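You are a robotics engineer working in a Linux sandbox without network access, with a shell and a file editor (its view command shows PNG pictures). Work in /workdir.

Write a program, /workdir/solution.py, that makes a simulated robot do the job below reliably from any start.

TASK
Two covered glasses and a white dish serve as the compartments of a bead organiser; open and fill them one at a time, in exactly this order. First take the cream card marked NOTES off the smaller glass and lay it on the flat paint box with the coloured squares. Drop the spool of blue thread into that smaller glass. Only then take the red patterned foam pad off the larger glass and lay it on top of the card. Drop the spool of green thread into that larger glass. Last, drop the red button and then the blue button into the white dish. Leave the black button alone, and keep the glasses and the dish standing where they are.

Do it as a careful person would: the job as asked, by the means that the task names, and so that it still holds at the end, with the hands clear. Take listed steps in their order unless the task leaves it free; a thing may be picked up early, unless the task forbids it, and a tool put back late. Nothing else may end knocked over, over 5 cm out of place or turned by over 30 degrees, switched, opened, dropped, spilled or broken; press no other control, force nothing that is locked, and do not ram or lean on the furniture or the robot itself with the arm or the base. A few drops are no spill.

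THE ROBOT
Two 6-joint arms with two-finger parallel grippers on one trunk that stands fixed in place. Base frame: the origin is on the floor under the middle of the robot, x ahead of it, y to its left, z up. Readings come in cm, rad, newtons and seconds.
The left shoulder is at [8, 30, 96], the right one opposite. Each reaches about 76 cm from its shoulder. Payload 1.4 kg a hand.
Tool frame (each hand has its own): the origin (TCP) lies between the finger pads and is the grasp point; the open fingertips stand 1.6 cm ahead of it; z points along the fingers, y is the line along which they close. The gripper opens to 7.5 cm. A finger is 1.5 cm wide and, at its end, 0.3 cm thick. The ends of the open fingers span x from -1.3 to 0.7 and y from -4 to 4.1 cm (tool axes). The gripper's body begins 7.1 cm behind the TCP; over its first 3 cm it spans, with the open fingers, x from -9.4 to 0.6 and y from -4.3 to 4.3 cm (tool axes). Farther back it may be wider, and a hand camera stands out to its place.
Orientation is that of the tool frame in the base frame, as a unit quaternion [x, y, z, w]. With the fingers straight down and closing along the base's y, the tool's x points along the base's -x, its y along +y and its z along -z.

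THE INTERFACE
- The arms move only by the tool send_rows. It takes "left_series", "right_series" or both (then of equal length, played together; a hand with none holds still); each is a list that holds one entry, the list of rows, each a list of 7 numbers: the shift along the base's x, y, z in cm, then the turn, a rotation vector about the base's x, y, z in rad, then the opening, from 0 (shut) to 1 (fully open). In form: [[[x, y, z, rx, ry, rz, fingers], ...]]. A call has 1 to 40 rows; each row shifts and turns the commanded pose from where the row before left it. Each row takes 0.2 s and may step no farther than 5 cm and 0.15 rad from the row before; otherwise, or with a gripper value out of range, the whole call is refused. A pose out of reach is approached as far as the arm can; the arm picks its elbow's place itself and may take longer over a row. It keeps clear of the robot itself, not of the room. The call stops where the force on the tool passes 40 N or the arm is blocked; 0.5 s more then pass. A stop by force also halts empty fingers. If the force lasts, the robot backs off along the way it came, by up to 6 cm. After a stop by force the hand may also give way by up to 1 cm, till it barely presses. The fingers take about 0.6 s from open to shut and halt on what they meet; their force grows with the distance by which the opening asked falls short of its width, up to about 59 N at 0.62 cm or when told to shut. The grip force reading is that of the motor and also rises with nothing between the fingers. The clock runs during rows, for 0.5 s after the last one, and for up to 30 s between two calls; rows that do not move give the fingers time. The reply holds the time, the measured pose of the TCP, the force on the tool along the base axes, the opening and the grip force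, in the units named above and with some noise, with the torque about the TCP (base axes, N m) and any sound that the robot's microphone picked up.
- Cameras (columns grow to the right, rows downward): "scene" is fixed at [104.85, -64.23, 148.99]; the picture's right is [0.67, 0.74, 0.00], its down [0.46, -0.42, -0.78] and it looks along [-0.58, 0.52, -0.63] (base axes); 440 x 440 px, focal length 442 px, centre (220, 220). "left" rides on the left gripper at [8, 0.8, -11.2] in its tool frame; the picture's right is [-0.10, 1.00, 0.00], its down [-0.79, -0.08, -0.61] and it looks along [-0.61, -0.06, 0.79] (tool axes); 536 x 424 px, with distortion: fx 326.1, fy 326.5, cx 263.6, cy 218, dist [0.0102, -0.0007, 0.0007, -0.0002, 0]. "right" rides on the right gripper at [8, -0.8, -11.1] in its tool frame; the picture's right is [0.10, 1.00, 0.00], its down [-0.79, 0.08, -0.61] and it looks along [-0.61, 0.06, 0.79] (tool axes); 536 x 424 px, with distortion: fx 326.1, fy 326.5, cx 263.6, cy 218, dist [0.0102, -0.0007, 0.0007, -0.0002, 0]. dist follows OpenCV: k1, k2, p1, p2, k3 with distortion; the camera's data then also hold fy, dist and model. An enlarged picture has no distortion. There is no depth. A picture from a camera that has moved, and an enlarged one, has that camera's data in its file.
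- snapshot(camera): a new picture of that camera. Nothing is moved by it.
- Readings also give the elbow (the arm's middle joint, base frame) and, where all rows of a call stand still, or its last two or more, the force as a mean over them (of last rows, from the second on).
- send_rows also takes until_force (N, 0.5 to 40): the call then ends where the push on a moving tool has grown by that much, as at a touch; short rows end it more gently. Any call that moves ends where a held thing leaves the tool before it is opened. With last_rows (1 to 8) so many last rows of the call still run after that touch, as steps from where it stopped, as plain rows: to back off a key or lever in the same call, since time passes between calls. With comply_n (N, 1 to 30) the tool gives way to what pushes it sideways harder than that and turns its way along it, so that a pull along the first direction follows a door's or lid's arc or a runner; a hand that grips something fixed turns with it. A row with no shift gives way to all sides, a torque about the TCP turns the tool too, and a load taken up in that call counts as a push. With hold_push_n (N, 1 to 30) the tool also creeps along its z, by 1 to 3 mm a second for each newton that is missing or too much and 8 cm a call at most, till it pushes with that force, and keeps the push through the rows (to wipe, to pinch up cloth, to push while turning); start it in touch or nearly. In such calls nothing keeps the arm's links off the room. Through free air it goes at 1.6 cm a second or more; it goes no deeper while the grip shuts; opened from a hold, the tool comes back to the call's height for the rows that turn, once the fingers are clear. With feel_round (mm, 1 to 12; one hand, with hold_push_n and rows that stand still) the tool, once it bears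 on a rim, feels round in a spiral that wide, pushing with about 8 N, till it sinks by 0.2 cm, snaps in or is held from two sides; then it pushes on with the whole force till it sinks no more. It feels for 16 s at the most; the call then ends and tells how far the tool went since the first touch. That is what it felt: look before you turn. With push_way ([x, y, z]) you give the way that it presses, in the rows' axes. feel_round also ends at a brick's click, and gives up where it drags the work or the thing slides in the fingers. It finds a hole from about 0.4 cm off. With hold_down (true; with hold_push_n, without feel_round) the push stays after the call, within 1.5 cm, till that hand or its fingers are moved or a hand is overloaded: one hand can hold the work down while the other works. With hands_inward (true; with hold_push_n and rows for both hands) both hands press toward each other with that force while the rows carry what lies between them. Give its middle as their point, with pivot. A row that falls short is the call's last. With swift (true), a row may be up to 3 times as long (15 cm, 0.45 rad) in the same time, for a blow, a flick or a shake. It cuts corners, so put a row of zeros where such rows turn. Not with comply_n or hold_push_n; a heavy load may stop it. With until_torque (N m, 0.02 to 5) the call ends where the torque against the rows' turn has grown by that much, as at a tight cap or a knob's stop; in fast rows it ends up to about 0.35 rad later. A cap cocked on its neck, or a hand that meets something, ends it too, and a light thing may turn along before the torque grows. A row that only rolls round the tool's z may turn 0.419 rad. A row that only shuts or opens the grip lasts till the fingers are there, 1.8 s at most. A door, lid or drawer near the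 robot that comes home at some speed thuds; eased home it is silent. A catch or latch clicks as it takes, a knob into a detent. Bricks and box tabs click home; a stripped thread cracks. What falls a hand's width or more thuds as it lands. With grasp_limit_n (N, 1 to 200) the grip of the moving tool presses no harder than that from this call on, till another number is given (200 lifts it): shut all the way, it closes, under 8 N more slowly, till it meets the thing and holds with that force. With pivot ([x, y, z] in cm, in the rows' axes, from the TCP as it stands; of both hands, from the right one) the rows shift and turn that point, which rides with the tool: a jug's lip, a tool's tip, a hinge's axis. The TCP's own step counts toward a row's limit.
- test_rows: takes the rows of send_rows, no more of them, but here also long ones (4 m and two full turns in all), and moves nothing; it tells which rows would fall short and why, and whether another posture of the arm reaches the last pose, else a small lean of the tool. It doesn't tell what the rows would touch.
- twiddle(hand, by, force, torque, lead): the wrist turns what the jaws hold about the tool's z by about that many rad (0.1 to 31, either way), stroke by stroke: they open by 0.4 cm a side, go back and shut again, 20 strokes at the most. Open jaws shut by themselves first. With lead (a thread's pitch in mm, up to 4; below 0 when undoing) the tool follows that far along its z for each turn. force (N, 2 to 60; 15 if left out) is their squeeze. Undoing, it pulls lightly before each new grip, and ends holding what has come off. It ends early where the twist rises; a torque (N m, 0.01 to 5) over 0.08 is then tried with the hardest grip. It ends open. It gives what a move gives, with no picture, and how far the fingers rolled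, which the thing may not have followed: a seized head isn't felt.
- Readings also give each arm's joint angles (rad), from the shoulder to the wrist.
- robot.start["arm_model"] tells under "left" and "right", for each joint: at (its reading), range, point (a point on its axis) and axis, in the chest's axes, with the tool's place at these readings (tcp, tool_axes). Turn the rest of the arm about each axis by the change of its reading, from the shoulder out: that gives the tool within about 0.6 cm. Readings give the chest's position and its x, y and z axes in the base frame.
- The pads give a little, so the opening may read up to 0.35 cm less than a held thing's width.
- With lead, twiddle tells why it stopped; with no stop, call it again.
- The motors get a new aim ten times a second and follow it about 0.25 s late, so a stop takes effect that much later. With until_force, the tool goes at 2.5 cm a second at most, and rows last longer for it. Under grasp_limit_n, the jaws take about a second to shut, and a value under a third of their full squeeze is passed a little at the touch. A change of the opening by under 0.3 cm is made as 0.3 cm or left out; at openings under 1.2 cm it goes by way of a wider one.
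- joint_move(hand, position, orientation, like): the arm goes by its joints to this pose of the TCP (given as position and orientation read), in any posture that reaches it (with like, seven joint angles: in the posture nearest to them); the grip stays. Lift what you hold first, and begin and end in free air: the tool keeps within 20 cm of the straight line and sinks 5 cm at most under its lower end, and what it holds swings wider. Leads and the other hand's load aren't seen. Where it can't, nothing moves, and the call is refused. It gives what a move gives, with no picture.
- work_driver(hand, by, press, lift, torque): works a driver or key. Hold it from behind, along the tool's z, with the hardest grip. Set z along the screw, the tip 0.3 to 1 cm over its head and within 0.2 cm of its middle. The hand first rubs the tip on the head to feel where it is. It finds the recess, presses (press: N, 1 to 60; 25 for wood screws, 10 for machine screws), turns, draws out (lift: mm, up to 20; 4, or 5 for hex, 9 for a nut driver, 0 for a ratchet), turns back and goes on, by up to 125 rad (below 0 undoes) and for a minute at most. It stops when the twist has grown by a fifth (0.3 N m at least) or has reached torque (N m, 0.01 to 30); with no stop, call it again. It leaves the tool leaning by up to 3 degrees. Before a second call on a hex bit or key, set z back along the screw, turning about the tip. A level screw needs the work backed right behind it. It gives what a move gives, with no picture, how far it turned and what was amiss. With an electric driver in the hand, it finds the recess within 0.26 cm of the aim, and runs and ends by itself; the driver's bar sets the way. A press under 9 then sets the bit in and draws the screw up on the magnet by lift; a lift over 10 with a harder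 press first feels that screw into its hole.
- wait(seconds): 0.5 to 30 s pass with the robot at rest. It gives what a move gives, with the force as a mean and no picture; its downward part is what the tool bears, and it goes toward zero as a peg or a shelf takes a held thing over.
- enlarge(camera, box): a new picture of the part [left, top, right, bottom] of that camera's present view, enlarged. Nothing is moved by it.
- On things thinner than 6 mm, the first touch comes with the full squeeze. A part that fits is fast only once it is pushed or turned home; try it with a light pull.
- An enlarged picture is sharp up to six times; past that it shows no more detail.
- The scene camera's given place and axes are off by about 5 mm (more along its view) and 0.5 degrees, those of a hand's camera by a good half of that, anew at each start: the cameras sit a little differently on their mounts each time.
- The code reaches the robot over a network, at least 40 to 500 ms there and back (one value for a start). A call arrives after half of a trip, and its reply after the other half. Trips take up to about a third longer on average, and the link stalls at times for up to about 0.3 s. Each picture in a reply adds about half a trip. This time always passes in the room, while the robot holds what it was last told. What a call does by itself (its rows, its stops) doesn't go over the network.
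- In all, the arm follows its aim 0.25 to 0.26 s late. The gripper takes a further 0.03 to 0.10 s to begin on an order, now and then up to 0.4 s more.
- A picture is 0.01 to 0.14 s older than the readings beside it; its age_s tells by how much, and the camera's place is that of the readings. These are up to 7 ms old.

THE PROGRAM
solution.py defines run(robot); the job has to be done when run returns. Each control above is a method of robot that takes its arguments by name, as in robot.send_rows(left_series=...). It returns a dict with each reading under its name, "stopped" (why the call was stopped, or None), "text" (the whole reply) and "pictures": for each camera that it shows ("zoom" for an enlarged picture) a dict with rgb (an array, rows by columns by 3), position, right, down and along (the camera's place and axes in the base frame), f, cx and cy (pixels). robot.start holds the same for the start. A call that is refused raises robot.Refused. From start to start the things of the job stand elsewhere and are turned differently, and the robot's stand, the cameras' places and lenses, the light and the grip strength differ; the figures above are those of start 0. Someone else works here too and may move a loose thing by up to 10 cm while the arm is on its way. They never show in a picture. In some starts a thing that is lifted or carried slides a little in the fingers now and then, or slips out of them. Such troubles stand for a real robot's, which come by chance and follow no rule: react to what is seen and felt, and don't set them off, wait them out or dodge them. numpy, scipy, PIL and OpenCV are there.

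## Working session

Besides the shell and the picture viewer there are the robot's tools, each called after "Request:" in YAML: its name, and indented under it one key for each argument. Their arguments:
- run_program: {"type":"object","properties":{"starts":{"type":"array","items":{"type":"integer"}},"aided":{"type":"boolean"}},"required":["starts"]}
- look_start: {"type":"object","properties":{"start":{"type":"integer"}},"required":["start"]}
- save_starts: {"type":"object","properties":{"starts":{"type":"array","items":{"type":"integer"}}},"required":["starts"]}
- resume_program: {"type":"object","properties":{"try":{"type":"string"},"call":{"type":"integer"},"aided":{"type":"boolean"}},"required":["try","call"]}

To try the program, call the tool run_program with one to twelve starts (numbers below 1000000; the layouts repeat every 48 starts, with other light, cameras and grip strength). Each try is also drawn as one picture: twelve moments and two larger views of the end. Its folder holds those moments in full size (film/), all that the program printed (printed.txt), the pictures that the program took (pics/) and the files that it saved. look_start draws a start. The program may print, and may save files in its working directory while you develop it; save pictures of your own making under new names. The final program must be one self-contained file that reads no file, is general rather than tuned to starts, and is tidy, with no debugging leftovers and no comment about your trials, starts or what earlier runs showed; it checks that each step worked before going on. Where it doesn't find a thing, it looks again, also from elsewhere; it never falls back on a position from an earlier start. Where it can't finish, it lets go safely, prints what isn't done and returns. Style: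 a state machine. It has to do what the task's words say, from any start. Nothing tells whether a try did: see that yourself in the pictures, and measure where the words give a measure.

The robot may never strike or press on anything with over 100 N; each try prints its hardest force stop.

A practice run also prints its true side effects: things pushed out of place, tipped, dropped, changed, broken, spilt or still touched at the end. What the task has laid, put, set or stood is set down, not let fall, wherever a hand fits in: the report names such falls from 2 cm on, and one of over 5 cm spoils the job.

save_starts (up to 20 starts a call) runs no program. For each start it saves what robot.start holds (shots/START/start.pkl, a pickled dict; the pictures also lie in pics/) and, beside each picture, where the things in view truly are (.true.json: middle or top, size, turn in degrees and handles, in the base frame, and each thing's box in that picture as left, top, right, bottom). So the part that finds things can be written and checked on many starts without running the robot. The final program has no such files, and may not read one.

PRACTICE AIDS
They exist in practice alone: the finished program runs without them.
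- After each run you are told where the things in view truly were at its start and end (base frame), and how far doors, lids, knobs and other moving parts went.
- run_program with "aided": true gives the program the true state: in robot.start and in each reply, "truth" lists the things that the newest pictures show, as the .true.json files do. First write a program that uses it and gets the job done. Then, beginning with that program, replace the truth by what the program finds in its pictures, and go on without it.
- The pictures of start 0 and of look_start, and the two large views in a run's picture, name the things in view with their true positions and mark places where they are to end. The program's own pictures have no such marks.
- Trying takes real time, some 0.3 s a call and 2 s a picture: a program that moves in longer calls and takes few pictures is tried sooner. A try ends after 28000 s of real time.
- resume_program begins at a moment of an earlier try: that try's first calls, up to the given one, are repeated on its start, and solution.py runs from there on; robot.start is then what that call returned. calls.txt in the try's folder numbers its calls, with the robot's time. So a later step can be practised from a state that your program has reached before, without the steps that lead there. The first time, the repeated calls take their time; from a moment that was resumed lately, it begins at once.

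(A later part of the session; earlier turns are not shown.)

```bash
cd /workdir && cat dev/src/0* dev/src/1_* dev/src/2_* 2>/dev/null
```

```text
"""Bead organiser: uncover two glasses, drop a spool into each and two buttons into a dish.

The arms' readings are off by degrees, so the program keeps one least-squares model of the
joints, the cameras and the things on the table, and refits it with every picture. A state
machine takes each step of the job through locate, approach, grasp, carry, release and verify.
Lengths are in cm, angles in rad, and poses in the base frame unless they are called local.
"""
import enum
import functools
from dataclasses import dataclass, replace

import cv2
import numpy as np
from scipy.spatial.transform import Rotation

HANDS = ("left", "right")
TABLE = 80.0
WORK_MIDDLE = np.array([52.0, 10.0])
WORK_HALF = np.array([24.0, 76.0])
UP = np.array([0.0, 0.0, 1.0])


# ---------------------------------------------------------------------------------------------
# Geometry
# ---------------------------------------------------------------------------------------------

def turn(axis, angle):
    """Rotation matrices about the x (0), y (1) or z (2) axis."""
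    angle = np.asarray(angle, float)
    i, j = (axis + 1) % 3, (axis + 2) % 3
    rot = np.zeros(angle.shape + (3, 3))
    rot[..., axis, axis] = 1
    rot[..., i, i] = rot[..., j, j] = np.cos(angle)
    rot[..., j, i] = np.sin(angle)
    rot[..., i, j] = -np.sin(angle)
    return rot


def from_rotvec(vector):
    return Rotation.from_rotvec(vector).as_matrix()


def to_rotvec(rot):
    return Rotation.from_matrix(rot).as_rotvec()


def from_axes(*axes):
    return Rotation.from_matrix(np.column_stack(axes)).as_matrix()


def inverse(rot):
    return np.swapaxes(rot, -1, -2)


def rotate(rot, vectors):
    """Each vector turned by its own rotation."""
    return (rot @ np.asarray(vectors, float)[..., None])[..., 0]


def place(pos, rot, points):
    """The same local points at each of the poses."""
    return pos[..., None, :] + points @ inverse(rot)


def relative(base, pose):
    """A pose in the local frame of another."""
    return rotate(inverse(base[1]), pose[0] - base[0]), inverse(base[1]) @ pose[1]


def compose(base, local):
    return base[0] + rotate(base[1], local[0]), base[1] @ local[1]


def hinge_twists(points, axes):
    """The twists (shift at the origin, turn), as columns, of turns about axes through points."""
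    return np.hstack([np.cross(points, axes), axes]).T


def free_twists(point, axes):
    """The twists of shifts along three axes and of turns about them through a point."""
    return np.hstack([np.hstack([axes, 0 * axes]).T, hinge_twists(point, axes)])


def length(vectors):
    return np.sqrt(np.einsum("...i,...i", vectors, vectors))


def unit(vectors):
    return vectors / (length(vectors)[..., None] + 1e-12)


def heading(vectors):
    return np.arctan2(vectors[..., 1], vectors[..., 0])


def ramp(value, zero, one):
    return np.clip((value - zero) / (one - zero), 0, 1)


def combinations(*choices):
    return [axis.ravel() for axis in np.meshgrid(*choices, indexing="ij")]


def at_height(points, z):
    return np.column_stack([points, np.broadcast_to(z, len(points))])


def patch(half_x, half_y, count_x, count_y):
    return np.column_stack(combinations(np.linspace(-half_x, half_x, count_x),
                                        np.linspace(-half_y, half_y, count_y)))


def circle(radius, count):
    """Points on a circle, and their outward normals."""
    angles = np.arange(count) * 2 * np.pi / count
    normals = np.column_stack([np.cos(angles), np.sin(angles)])
    return radius * normals, normals


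def rectangle(half_x, half_y, step, corner=0.4):
    """Points on a rectangle's sides, short of its corners, and their outward normals."""
    points, normals = [], []
    for nx, ny in ((1, 0), (0, 1), (-1, 0), (0, -1)):
        out, side = (half_x, half_y) if nx else (half_y, half_x)
        for along in np.linspace(corner - side, side - corner, max(2, round(2 * side / step))):
            points.append((nx * out - ny * along, ny * out + nx * along))
            normals.append((nx, ny))
    return np.array(points), np.array(normals, float)


# ---------------------------------------------------------------------------------------------
# The arms' build
# ---------------------------------------------------------------------------------------------

SHOULDER = np.array([2.0, 0.0, 0.0])
UPPER_ARM = np.array([0.0, 0.0, 26.4])
FOREARM = np.array([24.5, 0.0, 6.0])
WRIST = np.array([7.4, 0.0, 0.0])
WRIST_TO_TCP = np.array([4.4, 0.0, 16.63])
TOOL_AHEAD = turn(1, np.pi / 2)
TOOL_DOWN = turn(1, np.pi)
JOINT_LOW = np.array([-1.7, -1.0, -1.08, -1.47, -1.33, -1.98])
JOINT_HIGH = np.array([1.7, 1.95, 1.36, 1.47, 1.33, 1.98])
USUAL_POSTURE = np.array([0.0, 0.4, 0.0, 1.0, 0.0, 0.0])
FULL_GAP = 7.5
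TIP = 1.58

# A finger's sections along the tool's z: (z, least x, thickness). Its straight edge is at x = 0.7.
FINGER_SECTIONS = np.array([(TIP, -0.7, 0.28), (0.8, -1.3, 0.38), (0.0, -2.0, 0.5),
                            (-0.6, -2.6, 0.6), (-1.2, -3.2, 0.72), (-2.0, -4.0, 1.05),
                            (-2.8, -4.9, 1.4), (-3.8, -6.3, 1.8), (-5.0, -9.4, 2.35),
                            (-6.4, -9.4, 2.35)])


def linkage(base, posture):
    """The TCP's pose, and a point on each joint's axis with that axis, for any postures."""
    q = np.moveaxis(np.asarray(posture, float), -1, 0)
    plane = turn(2, q[0])
    shoulder = base + plane @ SHOULDER
    elbow = shoulder + plane @ turn(1, q[1]) @ UPPER_ARM
    wrist = elbow + plane @ turn(1, q[1] + q[2]) @ FOREARM
    pitched = plane @ turn(1, q[1] + q[2] + q[3])
    hub = wrist + pitched @ WRIST
    swung = pitched @ turn(2, q[4])
    rot = swung @ turn(0, q[5]) @ TOOL_AHEAD
    points = np.stack([base + 0 * hub, shoulder, elbow, wrist, hub, hub], -2)
    axes = np.stack([plane[..., 2]] + [plane[..., 1]] * 3 + [pitched[..., 2], swung[..., 0]], -2)
    return hub + rot @ WRIST_TO_TCP, rot, points, axes


def solve_posture(base, pos, rot):
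    """The elbow-up joint angles for any TCP poses; NaN where a pose is too far away."""
    hub = pos - rot @ WRIST_TO_TCP - base
    local = turn(2, -heading(hub)) @ rot @ TOOL_AHEAD.T
    swing = np.arcsin(np.clip(local[..., 1, 0], -1, 1))
    pitch = np.arctan2(-local[..., 2, 0], local[..., 0, 0])
    roll = np.arctan2(-local[..., 1, 2], local[..., 1, 1])
    out = length(hub[..., :2]) - SHOULDER[0] - WRIST[0] * np.cos(pitch)
    up = hub[..., 2] + WRIST[0] * np.sin(pitch)
    span, upper, fore = np.hypot(out, up), length(UPPER_ARM), length(FOREARM)
    with np.errstate(invalid="ignore"):
        at_shoulder = np.arccos((span ** 2 + upper ** 2 - fore ** 2) / (2 * span * upper))
        at_elbow = np.arccos((span ** 2 - upper ** 2 - fore ** 2) / (2 * upper * fore))
    shoulder = np.arctan2(out, up) - at_shoulder
    elbow = at_elbow - np.arctan2(FOREARM[0], FOREARM[2])
    return np.stack([heading(hub), shoulder, elbow, pitch - shoulder - elbow, swing, roll], -1)


def finger_points(gap, side):
    """Points on one finger's surface, in the tool frame."""
    return np.array([(x, side * (gap / 2 + depth), z)
                     for z, least, thickness in FINGER_SECTIONS
                     for x in np.linspace(least, 0.7, 3 + int(-least / 2.5))
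                     for depth in (0.0, thickness)])


SLIDE_POINTS = np.vstack([at_height(rectangle(5.05, 4.3, 2.2, 0.0)[0] - [4.35, 0], z)
                          for z in (-5.6, -8.3)])
HAND_BALLS = np.array([(-4.4, 0, z, 3.1) for z in (-10.0, -12.5, -15.0, -17.5)]
                      + [(-8.0, 0, -9.5, 1.8), (1.0, 0, -11.3, 1.4), (3.3, 0, -11.5, 1.5),
                         (5.6, 0, -11.7, 1.6), (8.6, 0, -12.0, 2.4)])


@functools.lru_cache(maxsize=None)
def hand_balls(gap):
    """Balls (x, y, z, radius) in the tool frame that outline the hand; the camera's is last."""
    points = np.vstack([finger_points(gap, -1), finger_points(gap, 1), SLIDE_POINTS])
    return np.vstack([at_height(points, 0.0), HAND_BALLS])


def link_balls(points, axes):
    """Centres and radii of balls that outline the forearm, the wrist and the upper arm."""
    shoulder, elbow, wrist, hub = (points[..., i, :] for i in (1, 2, 3, 4))
    motor = axes[..., 4, :]
    centres = [wrist + share * (elbow - wrist) for share in np.linspace(0, 1, 7)]
    centres += [hub + 4.5 * motor, hub + 7.0 * motor, (hub + wrist) / 2 + 3.5 * motor]
    centres += [elbow + share * (shoulder - elbow) for share in (0.0, 0.2, 0.4, 0.6)]
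    return np.stack(centres, -2), np.array([3.9] * 7 + [3.5] * 3 + [6.0, 4.5, 4.5, 4.5])
# ---------------------------------------------------------------------------------------------
# What the things look like
# ---------------------------------------------------------------------------------------------

def tint(red, blue):
    """A colour test for one hue, at any strength from about half of the given one."""
    strength = np.hypot(red, blue)

    def test(r, b, light):
        along = (r * red + b * blue) / strength
        across = np.abs(r * blue - b * red) / strength
        return ramp(along / strength, 0.35, 0.6) * ramp(across / np.maximum(along, 0.05), 0.3, 0.15)
    return test


# Colour tests give 0 to 1 from log(red / green), log(blue / green) and log brightness, each taken
# relative to the table's wood in the same picture.
WOOD = np.array([0.21, -0.33, 4.6])
PAN_TINTS = {(0, 0): (-0.88, 0.56), (1, 0): (-0.84, -0.16), (2, 0): (-0.48, -0.75),
             (3, 0): (0.19, -0.41), (0, 1): (-0.03, -1.27), (1, 1): (0.38, -0.72),
             (2, 1): (1.02, 0.15), (3, 1): (0.83, 0.54), (4, 1): (0.27, 1.02),
             (5, 1): (-0.42, 0.96)}
COLOURS = {
    "wood": lambda r, b, light: (ramp(np.hypot(r - 0.02, 0.75 * (b + 0.03)), 0.16, 0.08)
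                                 * ramp(light, -1.1, -0.8)),
    "white": lambda r, b, light: (ramp(np.hypot(r + 0.18, b - 0.29), 0.2, 0.1)
                                  * ramp(light, -0.6, -0.3)),
    "cream": lambda r, b, light: (ramp(np.hypot(r + 0.135, b - 0.135), 0.115, 0.055)
                                  * ramp(light, -0.5, -0.2)),
    "red": lambda r, b, light: ramp(r, 0.14, 0.45) * ramp(b, -0.45, -0.25),
    "blue": lambda r, b, light: ramp(b - r, 0.55, 0.8) * ramp(b, 0.3, 0.42) * ramp(r, 0, -0.15),
    "green": lambda r, b, light: ramp(r, -0.2, -0.45) * ramp(b, 0.1, -0.1),
    "black": lambda r, b, light: (ramp(np.hypot(r + 0.1, b - 0.18), 0.4, 0.25)
                                  * ramp(light, -0.4, -0.8)),
    "dark": lambda r, b, light: ramp(light, -0.15, -0.5),
    "damask": lambda r, b, light: ramp(r, -0.05, 0.15) * ramp(b, 0.1, 0.22) * ramp(b, 0.8, 0.6),
    "foam": lambda r, b, light: (ramp(b + 0.3 * r, 0.08, 0.2) * ramp(r, -0.4, -0.3)
                                 * np.maximum(ramp(light, -0.9, -0.6), ramp(r, 0, 0.2))),
    **{pan: tint(*hue) for pan, hue in PAN_TINTS.items()},
}


@dataclass(eq=False)
class Shape:
    """An upright box or cylinder in a local frame whose origin is the middle of its underside.

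    marks: (colour, height, points, weight), where a colour is expected or, if negative, is not.
    rims: (colour, points, normals, low, high), the upright walls that make its outline.
    floor: the height of the inner floor, if it is a vessel.
    """
    half: tuple
    height: float
    marks: list = ()
    rims: list = ()
    yaws: range = range(1)
    round: bool = False
    floor: float = None
    sunken_rims: bool = False
    thread: str = None

    @property
    def radius(self):
        return self.half[0] if self.round else np.hypot(*self.half)

    def hull(self):
        points = circle(self.radius, 12)[0] if self.round else patch(*self.half, 5, 5)
        return np.vstack([at_height(points, 0.0), at_height(points, self.height)])

    def distance(self, points):
        """The signed distance of local points from the solid."""
        if self.round:
            out = length(points[..., :2])[..., None] - self.radius
            if self.floor:
                out = np.abs(out + WALL / 2) - WALL / 2
        else:
            out = np.abs(points[..., :2]) - self.half
        out = np.concatenate([out, np.abs(points[..., 2:] - self.height / 2) - self.height / 2], -1)
        return length(np.maximum(out, 0)) + np.minimum(out.max(-1), 0)

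    def outline(self, eye):
        """The (colour, points, tangents) of the edges that show from a local point of view."""
        parts = []
        for colour, points, normals, low, high in self.rims:
            near = ((eye[:2] - points) * normals).sum(1) > 0
            shown = ~(near & self.sunken_rims)
            tangents = at_height(normals[:, ::-1] * [-1, 1], 0.0)
            parts.append((colour, at_height(points, np.where(near, low, high))[shown],
                          tangents[shown]))
        if self.thread and length(eye[:2]) > 0.3 * eye[2]:
            for side in (-1, 1):
                angle = np.arctan2(eye[1], eye[0]) + side * np.arccos(THREAD / length(eye[:2]))
                points = np.tile(THREAD * np.array([np.cos(angle), np.sin(angle)]), (5, 1))
                parts.append((self.thread, at_height(points, np.linspace(0.7, 2.8, 5)),
                              np.tile(side * UP, (5, 1))))
        return [part for part in parts if len(part[1])]


WALL = 0.25
THREAD = 1.22


def pan_middle(column, row):
    return np.array([-6.25 + 2.5 * column, -1.8 - 3.1 * row])


def spool_shape(colour):
    return Shape((1.4, 1.4), 4.3, round=True, thread=colour,
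                 marks=[("white", 4.3, circle(1.0, 12)[0], 0.5),
                        ("white", 4.3, circle(2.1, 12)[0], -0.3),
                        (colour, 1.5, circle(0.6, 6)[0], 0.5)],
                 rims=[("white", *circle(1.4, 24), 3.9, 4.3)])


def button_shape(colour):
    return Shape((1.1, 1.1), 0.4, round=True,
                 marks=[(colour, 0.3, np.vstack([circle(0.8, 12)[0], circle(0.4, 4)[0]]), 0.85),
                        (colour, 0.3, circle(1.7, 16)[0], -0.7),
                        ("wood", 0.3, circle(1.9, 16)[0], 0.2)],
                 rims=[(colour, *circle(1.07, 24), 0.1, 0.3)])


def glass_shape(radius, height):
    return Shape((radius, radius), height, round=True, floor=1.15)


CARD = Shape((6.35, 3.8), 0.2, yaws=range(0, 180, 10),
             marks=[("cream", 0.2, rectangle(5.8, 3.25, 1.3)[0], 1.0),
                    ("cream", 0.2, rectangle(7.0, 4.45, 1.5)[0], -0.8)],
             rims=[("cream", *rectangle(6.35, 3.8, 0.6), 0.0, 0.2)])
PAD = Shape((5.85, 4.4), 0.8, yaws=range(0, 180, 10),
            marks=[("damask", 0.8, patch(5.1, 3.7, 6, 5), 1.1),
                   ("damask", 0.8, rectangle(6.7, 5.2, 1.5)[0], -0.8)],
            rims=[("foam", *rectangle(5.85, 4.4, 0.6, 0.6), 0.0, 0.8)])
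PAINT_BOX = Shape((8.25, 6.7), 1.6, yaws=range(0, 360, 6), sunken_rims=True,
                  marks=[(pan, 1.2, pan_middle(*pan) + patch(0.5, 0.6, 2, 2), 0.1)
                         for pan in PAN_TINTS],
                  rims=[(pan, pan_middle(*pan) + points, normals, 1.2, 1.2) for pan in PAN_TINTS
                        for points, normals in [rectangle(1.025, 1.25, 0.8, 0.55)]])
DISH = Shape((4.25, 4.25), 3.0, round=True, floor=0.8,
             marks=[("white", 2.9, np.vstack([circle(3.7, 20)[0], circle(2.0, 8)[0]]), 1.0),
                    ("white", 2.9, circle(5.0, 24)[0], -0.8)],
             rims=[("white", *circle(4.2, 40), 2.75, 2.95)])

# The edges of a finger that its own camera sees against the table: (x, depth of the finger, z).
FINGER_EDGES = np.array([[(0.6, 1.5, -3.15), (0.6, 0.72, -1.2)],
                         [(0.6, 0.72, -1.2), (0.55, 0.25, 1.5)],
                         [(0.55, 0.0, 1.55), (-0.55, 0.0, 1.55)],
                         [(-0.55, 0.0, 1.55), (-1.95, 0.0, 0.0)],
                         [(-1.95, 0.0, 0.0), (-3.7, 0.07, -2.0)]])


def finger_outline(gap):
    """The fingers' edges in the tool frame, in the form of Shape.outline."""
    shares = np.linspace(0.15, 0.85, 5)[:, None]
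    return [("dark", start + shares * (end - start), np.tile(side * unit(end - start), (5, 1)))
            for side in (-1, 1)
            for start, end in (FINGER_EDGES + [0, gap / 2, 0]) * [1, side, 1]]
```

```bash
cd /workdir && cat dev/src/3_* dev/src/4_*
```

```text
# ---------------------------------------------------------------------------------------------
# Vision
# ---------------------------------------------------------------------------------------------

class Unknowns:
    """Small corrections that are fitted to the pictures, with their spread before any picture."""

    def __init__(self, spread):
        self.spread = np.ravel(spread).astype(float)
        self.value = np.zeros(len(self.spread))


class Frame:
    """A nominal pose, maybe on a carrier, with an unknown shift and turn."""

    def __init__(self, nominal, error, carrier=None):
        self.nominal, self.error, self.carrier = nominal, error, carrier
        self.update()

    def update(self):
        """Works out the pose, and its twist for each unknown that it depends on."""
        pose = (self.nominal[0] + self.error.value[:3],
                from_rotvec(self.error.value[3:]) @ self.nominal[1])
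        axes, self.twists = np.eye(3), {}
        if self.carrier:
            self.carrier.update()
            axes, self.twists = self.carrier.rot.T, dict(self.carrier.twists)
            pose = compose((self.carrier.pos, self.carrier.rot), pose)
        self.pos, self.rot = pose
        self.twists[self.error] = free_twists(self.pos, axes)


class Camera(Frame):
    """The pinhole camera of one picture."""

    def __init__(self, picture, nominal, error, carrier=None):
        super().__init__(nominal, error, carrier)
        self.focal = picture["f"]
        self.centre = np.array([picture["cx"], picture["cy"]]) - 0.5

    def local(self, points):
        return (points - self.pos) @ self.rot

    def project(self, points):
        local = self.local(points)
        return self.centre + self.focal * local[..., :2] / np.maximum(local[..., 2:], 0.01)

    def down_to(self, points, height):
        """Where the lines of sight through the points come down to that height."""
        rays = points - self.pos
        return self.pos + rays * (height - self.pos[2]) / np.minimum(rays[..., 2:], -1e-3)

    def misfit(self, edges, pos, rot):
        """Each edge's distance in pixels from the posed shape, and its slope for a twist of it."""
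        points = place(pos, rot, edges[:, :3])
        local, normals = self.local(points), edges[:, 3:5]
        rays = local[:, :2] / local[:, 2:]
        errors = ((self.centre + self.focal * rays - edges[:, 5:]) * normals).sum(1)
        slopes = at_height(normals, -(normals * rays).sum(1)) @ self.rot.T
        slopes *= self.focal / local[:, 2:]
        return errors, np.hstack([slopes, np.cross(points, slopes)])


@dataclass(eq=False)
class Match:
    """An outline fitted to a picture; each edge is (local point, normal, pixel)."""
    camera: Camera
    pos: np.ndarray
    rot: np.ndarray
    edges: np.ndarray
    quality: float


def sample(image, pixels):
    """The image's values at a grid of pixel positions; zero outside it."""
    return cv2.remap(image, np.clip(pixels, -1e4, 1e4).astype("f4"), None, cv2.INTER_LINEAR)


class View:
    """One picture, freed of distortion, with the convex hulls of some point sets masked out."""

    def __init__(self, picture, camera, hulls, margin):
        self.camera = camera
        rgb = np.asarray(picture["rgb"], "u1")
        if "dist" in picture:
            ideal, lens = (np.array([[camera.focal, 0, camera.centre[0]],
                                     [0, focal_y, camera.centre[1]], [0, 0, 1]])
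                           for focal_y in (camera.focal, picture["fy"]))
            maps = cv2.initUndistortRectifyMap(lens, np.array(picture["dist"]), None, ideal,
                                               rgb.shape[1::-1], cv2.CV_32FC1)
            rgb = cv2.remap(rgb, *maps, cv2.INTER_CUBIC, borderMode=cv2.BORDER_REPLICATE)
        self.image = cv2.GaussianBlur(rgb.astype("f4"), (0, 0), 0.8)
        self.free = np.ones(rgb.shape[:2], "f4")
        self.free = self.without(hulls, margin)
        red, green, blue = np.log(self.image + 6).transpose(2, 0, 1)
        self.hues = np.dstack([red - green, blue - green, (red + green + blue) / 3])
        self.hues -= self.wood_hues()

    def wood_hues(self):
        """The usual hues of the bare table in this picture."""
        camera = self.camera
        rows, columns = np.mgrid[2:self.free.shape[0]:5, 2:self.free.shape[1]:5].reshape(2, -1)
        rays = at_height((np.column_stack([columns, rows]) - camera.centre) / camera.focal, 1.0)
        points = camera.down_to(place(camera.pos, camera.rot, rays), TABLE)
        hues = cv2.blur(self.hues, (5, 5))[rows, columns]
        wooden = (np.abs(hues[:, :2] - WOOD[:2]) < 0.11).all(1) & (self.free[rows, columns] > 0)
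        wooden &= (np.abs(points[:, :2] - WORK_MIDDLE) < WORK_HALF - 8).all(1)
        return np.median(hues[wooden], 0) if wooden.sum() > 50 else WOOD

    def colour(self, name, pixels):
        return COLOURS[name](*sample(self.hues, pixels).transpose(2, 0, 1)).astype("f4")

    def without(self, hulls, margin):
        """The mask of free pixels, less those near the convex hulls of some point sets."""
        free = self.free.copy()
        for points in hulls:
            if self.camera.local(points)[:, 2].min() > 1.5:
                corners = cv2.convexHull(np.rint(self.camera.project(points)).astype("i4"))
                cv2.fillConvexPoly(free, corners, 0)
                cv2.polylines(free, [corners], True, 0, 2 * margin + 1)
        return free

    def shown(self, points, free):
        """Which of the points lie on free pixels."""
        return sample(free, self.camera.project(points)[None])[0] > 0.5

    def search(self, shape, level, middle, half, free, step=0.25):
        """The score and pose at which the shape's marks fit best within a level rectangle."""
        area = middle + patch(*np.broadcast_to(half, 2), 25, 75)
        area = area[self.shown(at_height(area, level), free)]
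        best = (0.0, None, None)
        if not len(area):
            return best
        cells = np.ceil(np.ptp(area, axis=0) / step).astype(int) + 9
        border = int(max(length(mark[2]).max() for mark in shape.marks) / step) + 2
        indices = np.mgrid[-border:cells[0] + border, -border:cells[1] + border]
        grid = area.min(0) + step * (np.moveaxis(indices, 0, -1) - 4)
        grid = np.dstack([grid, np.full(grid.shape[:2], level)])
        pixels = {height: self.camera.project(grid + height * UP)
                  for height in {mark[1] for mark in shape.marks}}
        maps = [self.colour(colour, pixels[height]) * sample(free, pixels[height])
                * (weight / len(points)) for colour, height, points, weight in shape.marks]
        for rot in turn(2, np.radians(shape.yaws)):
            scores = np.zeros(cells, "f4")
            for votes, mark in zip(maps, shape.marks):
                for i, j in np.rint(mark[2] @ rot[:2, :2].T / step).astype(int) + border:
                    scores += votes[i:i + cells[0], j:j + cells[1]]
            _, score, _, (j, i) = cv2.minMaxLoc(cv2.GaussianBlur(scores, (0, 0), 0.8))
            if score > best[0]:
                best = score, grid[i + border, j + border].copy(), rot
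        return best

    def edges(self, outline, pos, rot, reach, free):
        """The edges found within so many pixels of an outline, and how many could have been."""
        found, visible = [], 0
        steps = np.arange(-reach - 4, reach + 4.1, 0.5)
        falling = np.array([[1.0] * 6 + [0.0] * 3 + [-1.0] * 6]) / 6
        for colour, points, tangents in outline:
            pixels = self.camera.project(place(pos, rot, points))
            along = self.camera.project(place(pos, rot, points + 0.01 * tangents)) - pixels
            normals = unit(along[:, ::-1] * [-1, 1])
            lines = pixels[:, None] + steps[:, None] * normals[:, None]
            usable = cv2.erode((sample(free, lines) > 0.99).astype("u1"), np.ones((1, 11)))
            visible += int(usable[:, len(steps) // 2].sum())
            fall = cv2.filter2D(self.colour(colour, lines), -1, falling)
            fall *= usable * (np.abs(steps) <= reach)
            rough = steps[(fall * (1 - 0.3 * (steps / reach) ** 2)).argmax(1)]
            slope = length(np.gradient(sample(self.image, lines), axis=1))
            peak = (slope * np.exp(-0.5 * ((steps - rough[:, None]) / 2.5) ** 2)).argmax(1)
            near = np.clip(peak, 3, len(steps) - 4)[:, None] + np.arange(-3, 4)
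            weights = np.take_along_axis(slope, near, 1)
            weights = np.maximum(weights - 0.6 * weights.max(1, keepdims=True), 1e-9)
            offsets = np.average(steps[near], 1, weights)
            found.append(np.hstack([points, normals, pixels + offsets[:, None] * normals])
                         [fall.max(1) > 0.3])
        return np.vstack(found), visible

    def match(self, outline_from, pos, rot, free, within):
        """Fits an outline to the picture, from a pose within so many cm of the true one."""
        camera, moved = self.camera, np.zeros(6)
        pixels_per_cm = camera.focal / max(length(pos - camera.pos), 5)
        stiffness = np.diag(1 / np.array([2.0, 2.0, 2.0, 0.1, 0.1, 0.2]) ** 2)
        for reach in np.maximum(3, np.rint(np.geomspace(within, 0.12, 4) * pixels_per_cm)):
            outline = outline_from((camera.pos - pos) @ rot)
            edges, visible = self.edges(outline, pos, rot, reach, free)
            if len(edges) < 8:
                return None
            for scale in np.geomspace(reach, max(0.7, reach / 6), 5):
                errors, slopes = camera.misfit(edges, pos, rot)
                slopes = slopes @ free_twists(pos, np.eye(3))
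                weights = 1 / ((1 + (errors / scale) ** 2) * max(1, scale / 2)) ** 2
                step = -np.linalg.solve(slopes.T * weights @ slopes + stiffness,
                                        slopes.T * weights @ errors + stiffness @ moved)
                moved, pos, rot = moved + step, pos + step[:3], from_rotvec(step[3:]) @ rot
        close = np.abs(camera.misfit(edges, pos, rot)[0]) < max(1.2, 0.06 * pixels_per_cm)
        agreement = close.sum() / max(visible, close.sum(), 1)
        coverage = close.sum() / sum(len(part[1]) for part in outline)
        if agreement < 0.6 or coverage < 0.4:
            return None
        return Match(camera, pos, rot, edges[close], agreement * coverage)

    def follow(self, shape, pos, rot, free):
        """The match of a resting shape near a pose, brought to that pose's height."""
        if unit(self.camera.pos - pos)[2] < 0.27:
            return None
        within = 1.3 if shape.radius > 3 and not shape.sunken_rims else 0.6
        match = self.match(shape.outline, pos, rot, free, within)
        if match:
            resting = self.camera.down_to(match.pos, pos[2])
            if length(resting - match.pos) < 0.2 * length(pos - self.camera.pos):
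                return replace(match, pos=resting)
        return None

    def find(self, shape, level, middle, half, free):
        """The shape's best match within a level rectangle, if it is a convincing one."""
        score, pos, rot = self.search(shape, level, middle, half, free)
        match = self.follow(shape, pos, rot, free) if score > 0.45 else None
        return match and replace(match, quality=match.quality * score)
# ---------------------------------------------------------------------------------------------
# The model of the arms, the cameras and the things
# ---------------------------------------------------------------------------------------------

class Stance:
    """The tool's frame at the moment of a picture, with that moment's own play in the joints."""

    def __init__(self, arm):
        self.arm, self.reading, self.gap = arm, arm.reading, arm.gap
        self.terms = error_terms(self.reading)
        self.play = Unknowns(np.radians([0.15, 0.12, 0.12, 0.2, 0.2, 0.2]))

    def update(self):
        arm = self.arm
        posture = self.reading + arm.joint_errors(self.terms) + self.play.value
        self.pos, self.rot, points, axes = linkage(arm.base, posture)
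        joints = hinge_twists(points, axes)
        self.twists = {arm.shift: np.eye(6, 3), self.play: joints,
                       arm.bend: np.hstack([joints * term for term in self.terms])}


def error_terms(reading):
    """What a joint's error is made of: a constant, its angle, and the hand's weight on it."""
    pos, _, points, axes = linkage(np.zeros(3), reading)
    levers = (np.cross((pos + 2 * points[-1]) / 3 - points, -UP) * axes).sum(1)
    return np.array([np.ones(6), reading - USUAL_POSTURE, levers / [40, 40, 30, 12, 6, 3]])


def camera_pose(picture):
    return (np.array(picture["position"], float),
            from_axes(picture["right"], picture["down"], picture["along"]))


class Arm:
    """One arm: its readings, its fitted errors, what it was last told and what it holds."""

    def __init__(self, name, start):
        self.name, self.side = name, 1 if name == "left" else -1
        self.read(start)
        offset, rot = linkage(np.zeros(3), self.reading)[:2]
        pos = np.array(start[name + "_position"])
        self.nominal_base = pos - offset
        self.mount = relative((pos, rot), camera_pose(start["pictures"][name]))
        self.mount_error = Unknowns([0.3] * 3 + [0.006] * 3)
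        self.shift = Unknowns([1.3, 0.7, 0.6])
        self.bend = Unknowns(np.radians([[0.6, 0.8, 1.3, 2.5, 2.0, 2.2], [0.6] * 6, [0.35] * 6]))
        self.stance = Stance(self)
        self.command, self.opening = self.reading, FULL_GAP
        self.load = self.hold = None

    def read(self, reply):
        angles = np.delete(reply[self.name + "_joint angles"], 2)
        signs = [-self.side, 1, 1, 1, self.side, -self.side]
        self.reading = (angles - [0, 0, np.pi / 2, 0, np.pi / 2, 0]) * signs
        self.gap = reply[self.name + "_finger_gap"]

    def joint_errors(self, terms):
        return (terms * self.bend.value.reshape(terms.shape)).sum(0)

    def error_at(self, reading):
        """True less read joint angles; the play last seen still counts in nearby postures."""
        nearness = np.exp(-length(reading - self.stance.reading) ** 2)
        return self.joint_errors(error_terms(reading)) + nearness * self.stance.play.value

    def reading_for(self, posture):
        return posture - self.error_at(posture - self.error_at(posture))

    @property
    def base(self):
        return self.nominal_base + self.shift.value

    @property
    def posture(self):
        return self.reading + self.error_at(self.reading)

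    @property
    def pose(self):
        return linkage(self.base, self.posture)[:2]

    def balls(self):
        """Centres and radii of balls that outline the arm and the hand behind the fingers."""
        pos, rot, points, axes = linkage(self.base, self.posture)
        centres, radii = link_balls(points, axes)
        return (np.vstack([centres, place(pos, rot, HAND_BALLS[:, :3])]),
                np.append(radii, HAND_BALLS[:, 3]))

    def hand_hulls(self):
        """Sets of points whose convex hulls are the fingers, their slide and the load."""
        parts = [finger_points(self.gap, -1), finger_points(self.gap, 1), SLIDE_POINTS]
        if self.load:
            parts.append(place(*self.hold, self.load.shape.hull))
        return [place(*self.pose, part) for part in parts]


@dataclass(eq=False)
class Thing:
    """A thing of the job; it has a frame while it rests where it has been seen."""
    name: str
    shape: Shape
    support: "Thing" = None
    frame: Frame = None

    @property
    def level(self):
        """The height of its underside: on the table, or on or in its support."""
        if not self.support:
            return TABLE
        vessel = self.support.shape
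        inside = vessel.floor and self.shape.radius < vessel.radius
        return self.support.level + vessel.floor if inside else self.support.top

    @property
    def top(self):
        return self.level + self.shape.height

    @property
    def pos(self):
        return self.frame.pos

    @property
    def pose(self):
        return self.frame.pos, self.frame.rot

    @property
    def yaw(self):
        return heading(self.frame.rot[:, 0])

    @property
    def hull(self):
        return place(*self.pose, self.shape.hull)

    def put(self, pos, rot):
        """Starts a new estimate of where the thing rests."""
        stacked = self.support and self.level < TABLE + 5
        spread = [20, 20] + ([0.3, 0.05, 0.05] if stacked else [0.03, 0.003, 0.003])
        yaw, yaw_spread = (0.0, 0.001) if self.shape.round else (heading(rot[:, 0]), 1.0)
        self.frame = Frame((np.append(pos[:2], self.level), turn(2, yaw)),
                           Unknowns(spread + [yaw_spread]))

    def facing(self, match):
        """The match in this thing's own frame; a rectangle may be matched half a turn round."""
        if self.shape.round or match.rot[:, 0] @ self.frame.rot[:, 0] > 0:
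            return match
        return replace(match, edges=match.edges * [-1, -1, 1, 1, 1, 1, 1])

    def lies_at(self, match):
        """Whether the match agrees with the estimate, given the errors left in the cameras."""
        errors, slopes = match.camera.misfit(self.facing(match).edges, *self.pose)
        off = np.percentile(np.abs(errors) / length(slopes[:, :3]), 80)
        return off < 0.45 + 0.007 * length(self.pos - match.camera.pos)


class World:
    """All that is known, and the sightings that it is fitted to."""

    def __init__(self, start):
        self.arms = [Arm(name, start) for name in HANDS]
        self.scene_error = Unknowns([0.45] * 3 + [0.007] * 3)
        self.small_glass = Thing("smaller glass", glass_shape(3.5, 8.0))
        self.large_glass = Thing("larger glass", glass_shape(4.0, 9.2))
        self.card = Thing("card", CARD, self.small_glass)
        self.pad = Thing("foam pad", PAD, self.large_glass)
        self.box = Thing("paint box", PAINT_BOX)
        self.dish = Thing("white dish", DISH)
        self.spools = {colour: Thing(f"{colour} spool", spool_shape(colour))
                       for colour in ("blue", "green")}
        self.buttons = {colour: Thing(f"{colour} button", button_shape(colour))
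                        for colour in ("red", "blue", "black")}
        self.things = [self.pad, self.card, self.box, self.dish, *self.spools.values(),
                       *self.buttons.values(), self.small_glass, self.large_glass]
        self.sightings = []

    @property
    def placed(self):
        return [thing for thing in self.things if thing.frame]

    def other(self, arm):
        return self.arms[1 - self.arms.index(arm)]

    def view(self, picture, arm=None):
        """The view of a picture from an arm's camera or the scene's, with the robot masked out."""
        camera = (Camera(picture, arm.mount, arm.mount_error, Stance(arm)) if arm
                  else Camera(picture, camera_pose(picture), self.scene_error))
        disc = at_height(circle(1.0, 12)[0], 0.0) @ camera.rot.T
        hulls = [hull for each in self.arms for hull in each.hand_hulls()]
        hulls += [centre + radius * disc for each in self.arms
                  for centre, radius in zip(*each.balls()) if camera.local(centre)[2] > 2 * radius]
        return View(picture, camera, hulls, 10 if arm else 2)

    def mask(self, view, thing):
        """The pixels in which neither the robot nor another thing can hide or mimic a thing."""
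        return view.without([other.hull for other in self.placed if other is not thing
                             and not other.shape.floor and other.top > thing.level + 0.1], 1)

    def fit(self, tolerance):
        """Refits all unknowns, narrowing the misfit allowed a sighting from so many pixels."""
        frames = list(dict.fromkeys(frame for subject, match in self.sightings
                                    for frame in (subject, match.camera)))
        if not frames:
            return
        blocks = list(dict.fromkeys(block for frame in frames for block in frame.twists))
        spread = np.concatenate([block.spread for block in blocks])
        ends = np.cumsum([len(block.spread) for block in blocks])
        slots = dict(zip(blocks, np.split(np.arange(len(spread)), ends)))
        for scale in np.geomspace(tolerance, 3, 2 + int(np.log2(tolerance / 3))):
            matrix = np.diag(1 / spread ** 2)
            gradient = np.concatenate([block.value for block in blocks]) / spread ** 2
            for subject, match in self.sightings:
                twists = {block: -twist for block, twist in match.camera.twists.items()}
                for block, twist in subject.twists.items():
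                    twists[block] = twists.get(block, 0) + twist
                errors, slopes = match.camera.misfit(match.edges, subject.pos, subject.rot)
                shared = np.column_stack([0.04 * slopes[:, :3], 0.3 + 0.04 * length(slopes[:, :3])])
                noise = np.diag((0.4 + 0.02 * length(slopes[:, :3])) ** 2) + shared @ shared.T
                jacobian = slopes @ np.hstack(list(twists.values()))
                weighted = np.linalg.solve(noise, jacobian).T
                weighted /= (1 + np.mean(errors ** 2) / scale ** 2) ** 3
                used = np.concatenate([slots[block] for block in twists])
                matrix[np.ix_(used, used)] += weighted @ jacobian
                gradient[used] += weighted @ errors
            step = np.linalg.solve(matrix, gradient)
            for block in blocks:
                block.value -= step[slots[block]]
            for frame in frames:
                frame.update()

    def take_stock(self, views, spread, viewpoints):
        """Finds every thing anew, where enough viewpoints agree on it within so many cm."""
        self.sightings = []
        for thing in self.things:
            thing.frame = None
        for view in views:
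            view.camera.update()
            if view.camera.carrier:
                self.sight_fingers(view)
        for thing in self.things:
            if not thing.shape.marks:
                continue
            found = [view.find(thing.shape, thing.level, WORK_MIDDLE, WORK_HALF,
                               self.mask(view, thing)) for view in views]
            groups = [[other for other in found if other and length(other.pos - match.pos) < spread]
                      for match in found if match]
            groups = [group for group in groups
                      if len({match.camera.carrier for match in group}) >= viewpoints]
            if groups:
                group = max(groups, key=lambda each: sum(match.quality ** 2 for match in each))
                best = max(group, key=lambda match: match.quality)
                thing.put(best.pos, best.rot)
                self.sightings += [(thing.frame, thing.facing(match)) for match in group]
        self.fit(20 * spread)
        self.place_glasses()

    def sight_fingers(self, view):
        """Notes where a hand's camera sees its own fingers, which ties it to the tool."""
        tool = view.camera.carrier
        match = view.match(lambda eye: finger_outline(tool.gap), tool.pos, tool.rot,
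                           np.ones_like(view.free), 0.8)
        if match:
            self.sightings.append((tool, match))

    def place_glasses(self):
        """A glass stands under the middle of its cover."""
        for cover in (self.card, self.pad):
            if cover.frame and cover.support in (self.small_glass, self.large_glass):
                cover.support.put(*cover.pose)

    def observe(self, view, wanted=(), within=15.0):
        """Follows the things in a view, seeks missed and wanted ones, and tells which it saw."""
        seen = []
        for thing in self.placed:
            if not thing.shape.marks:
                continue
            free = self.mask(view, thing)
            shown = view.shown(thing.hull, free).mean()
            match = view.follow(thing.shape, *thing.pose, free) if shown > 0.3 else None
            if not match and (shown > 0.7 or thing in wanted):
                match = view.find(thing.shape, thing.level, thing.pos[:2], within, free)
            if match and not thing.lies_at(match):
                if match.quality < (0.2 if thing in wanted else 0.5):
                    continue
                thing.put(match.pos, match.rot)
            if match:
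                self.sightings.append((thing.frame, thing.facing(match)))
                seen.append(thing)
        if seen:
            self.fit(15)
            self.place_glasses()
            if view.camera.carrier:
                view.camera.carrier.arm.stance = view.camera.carrier
        return seen
```

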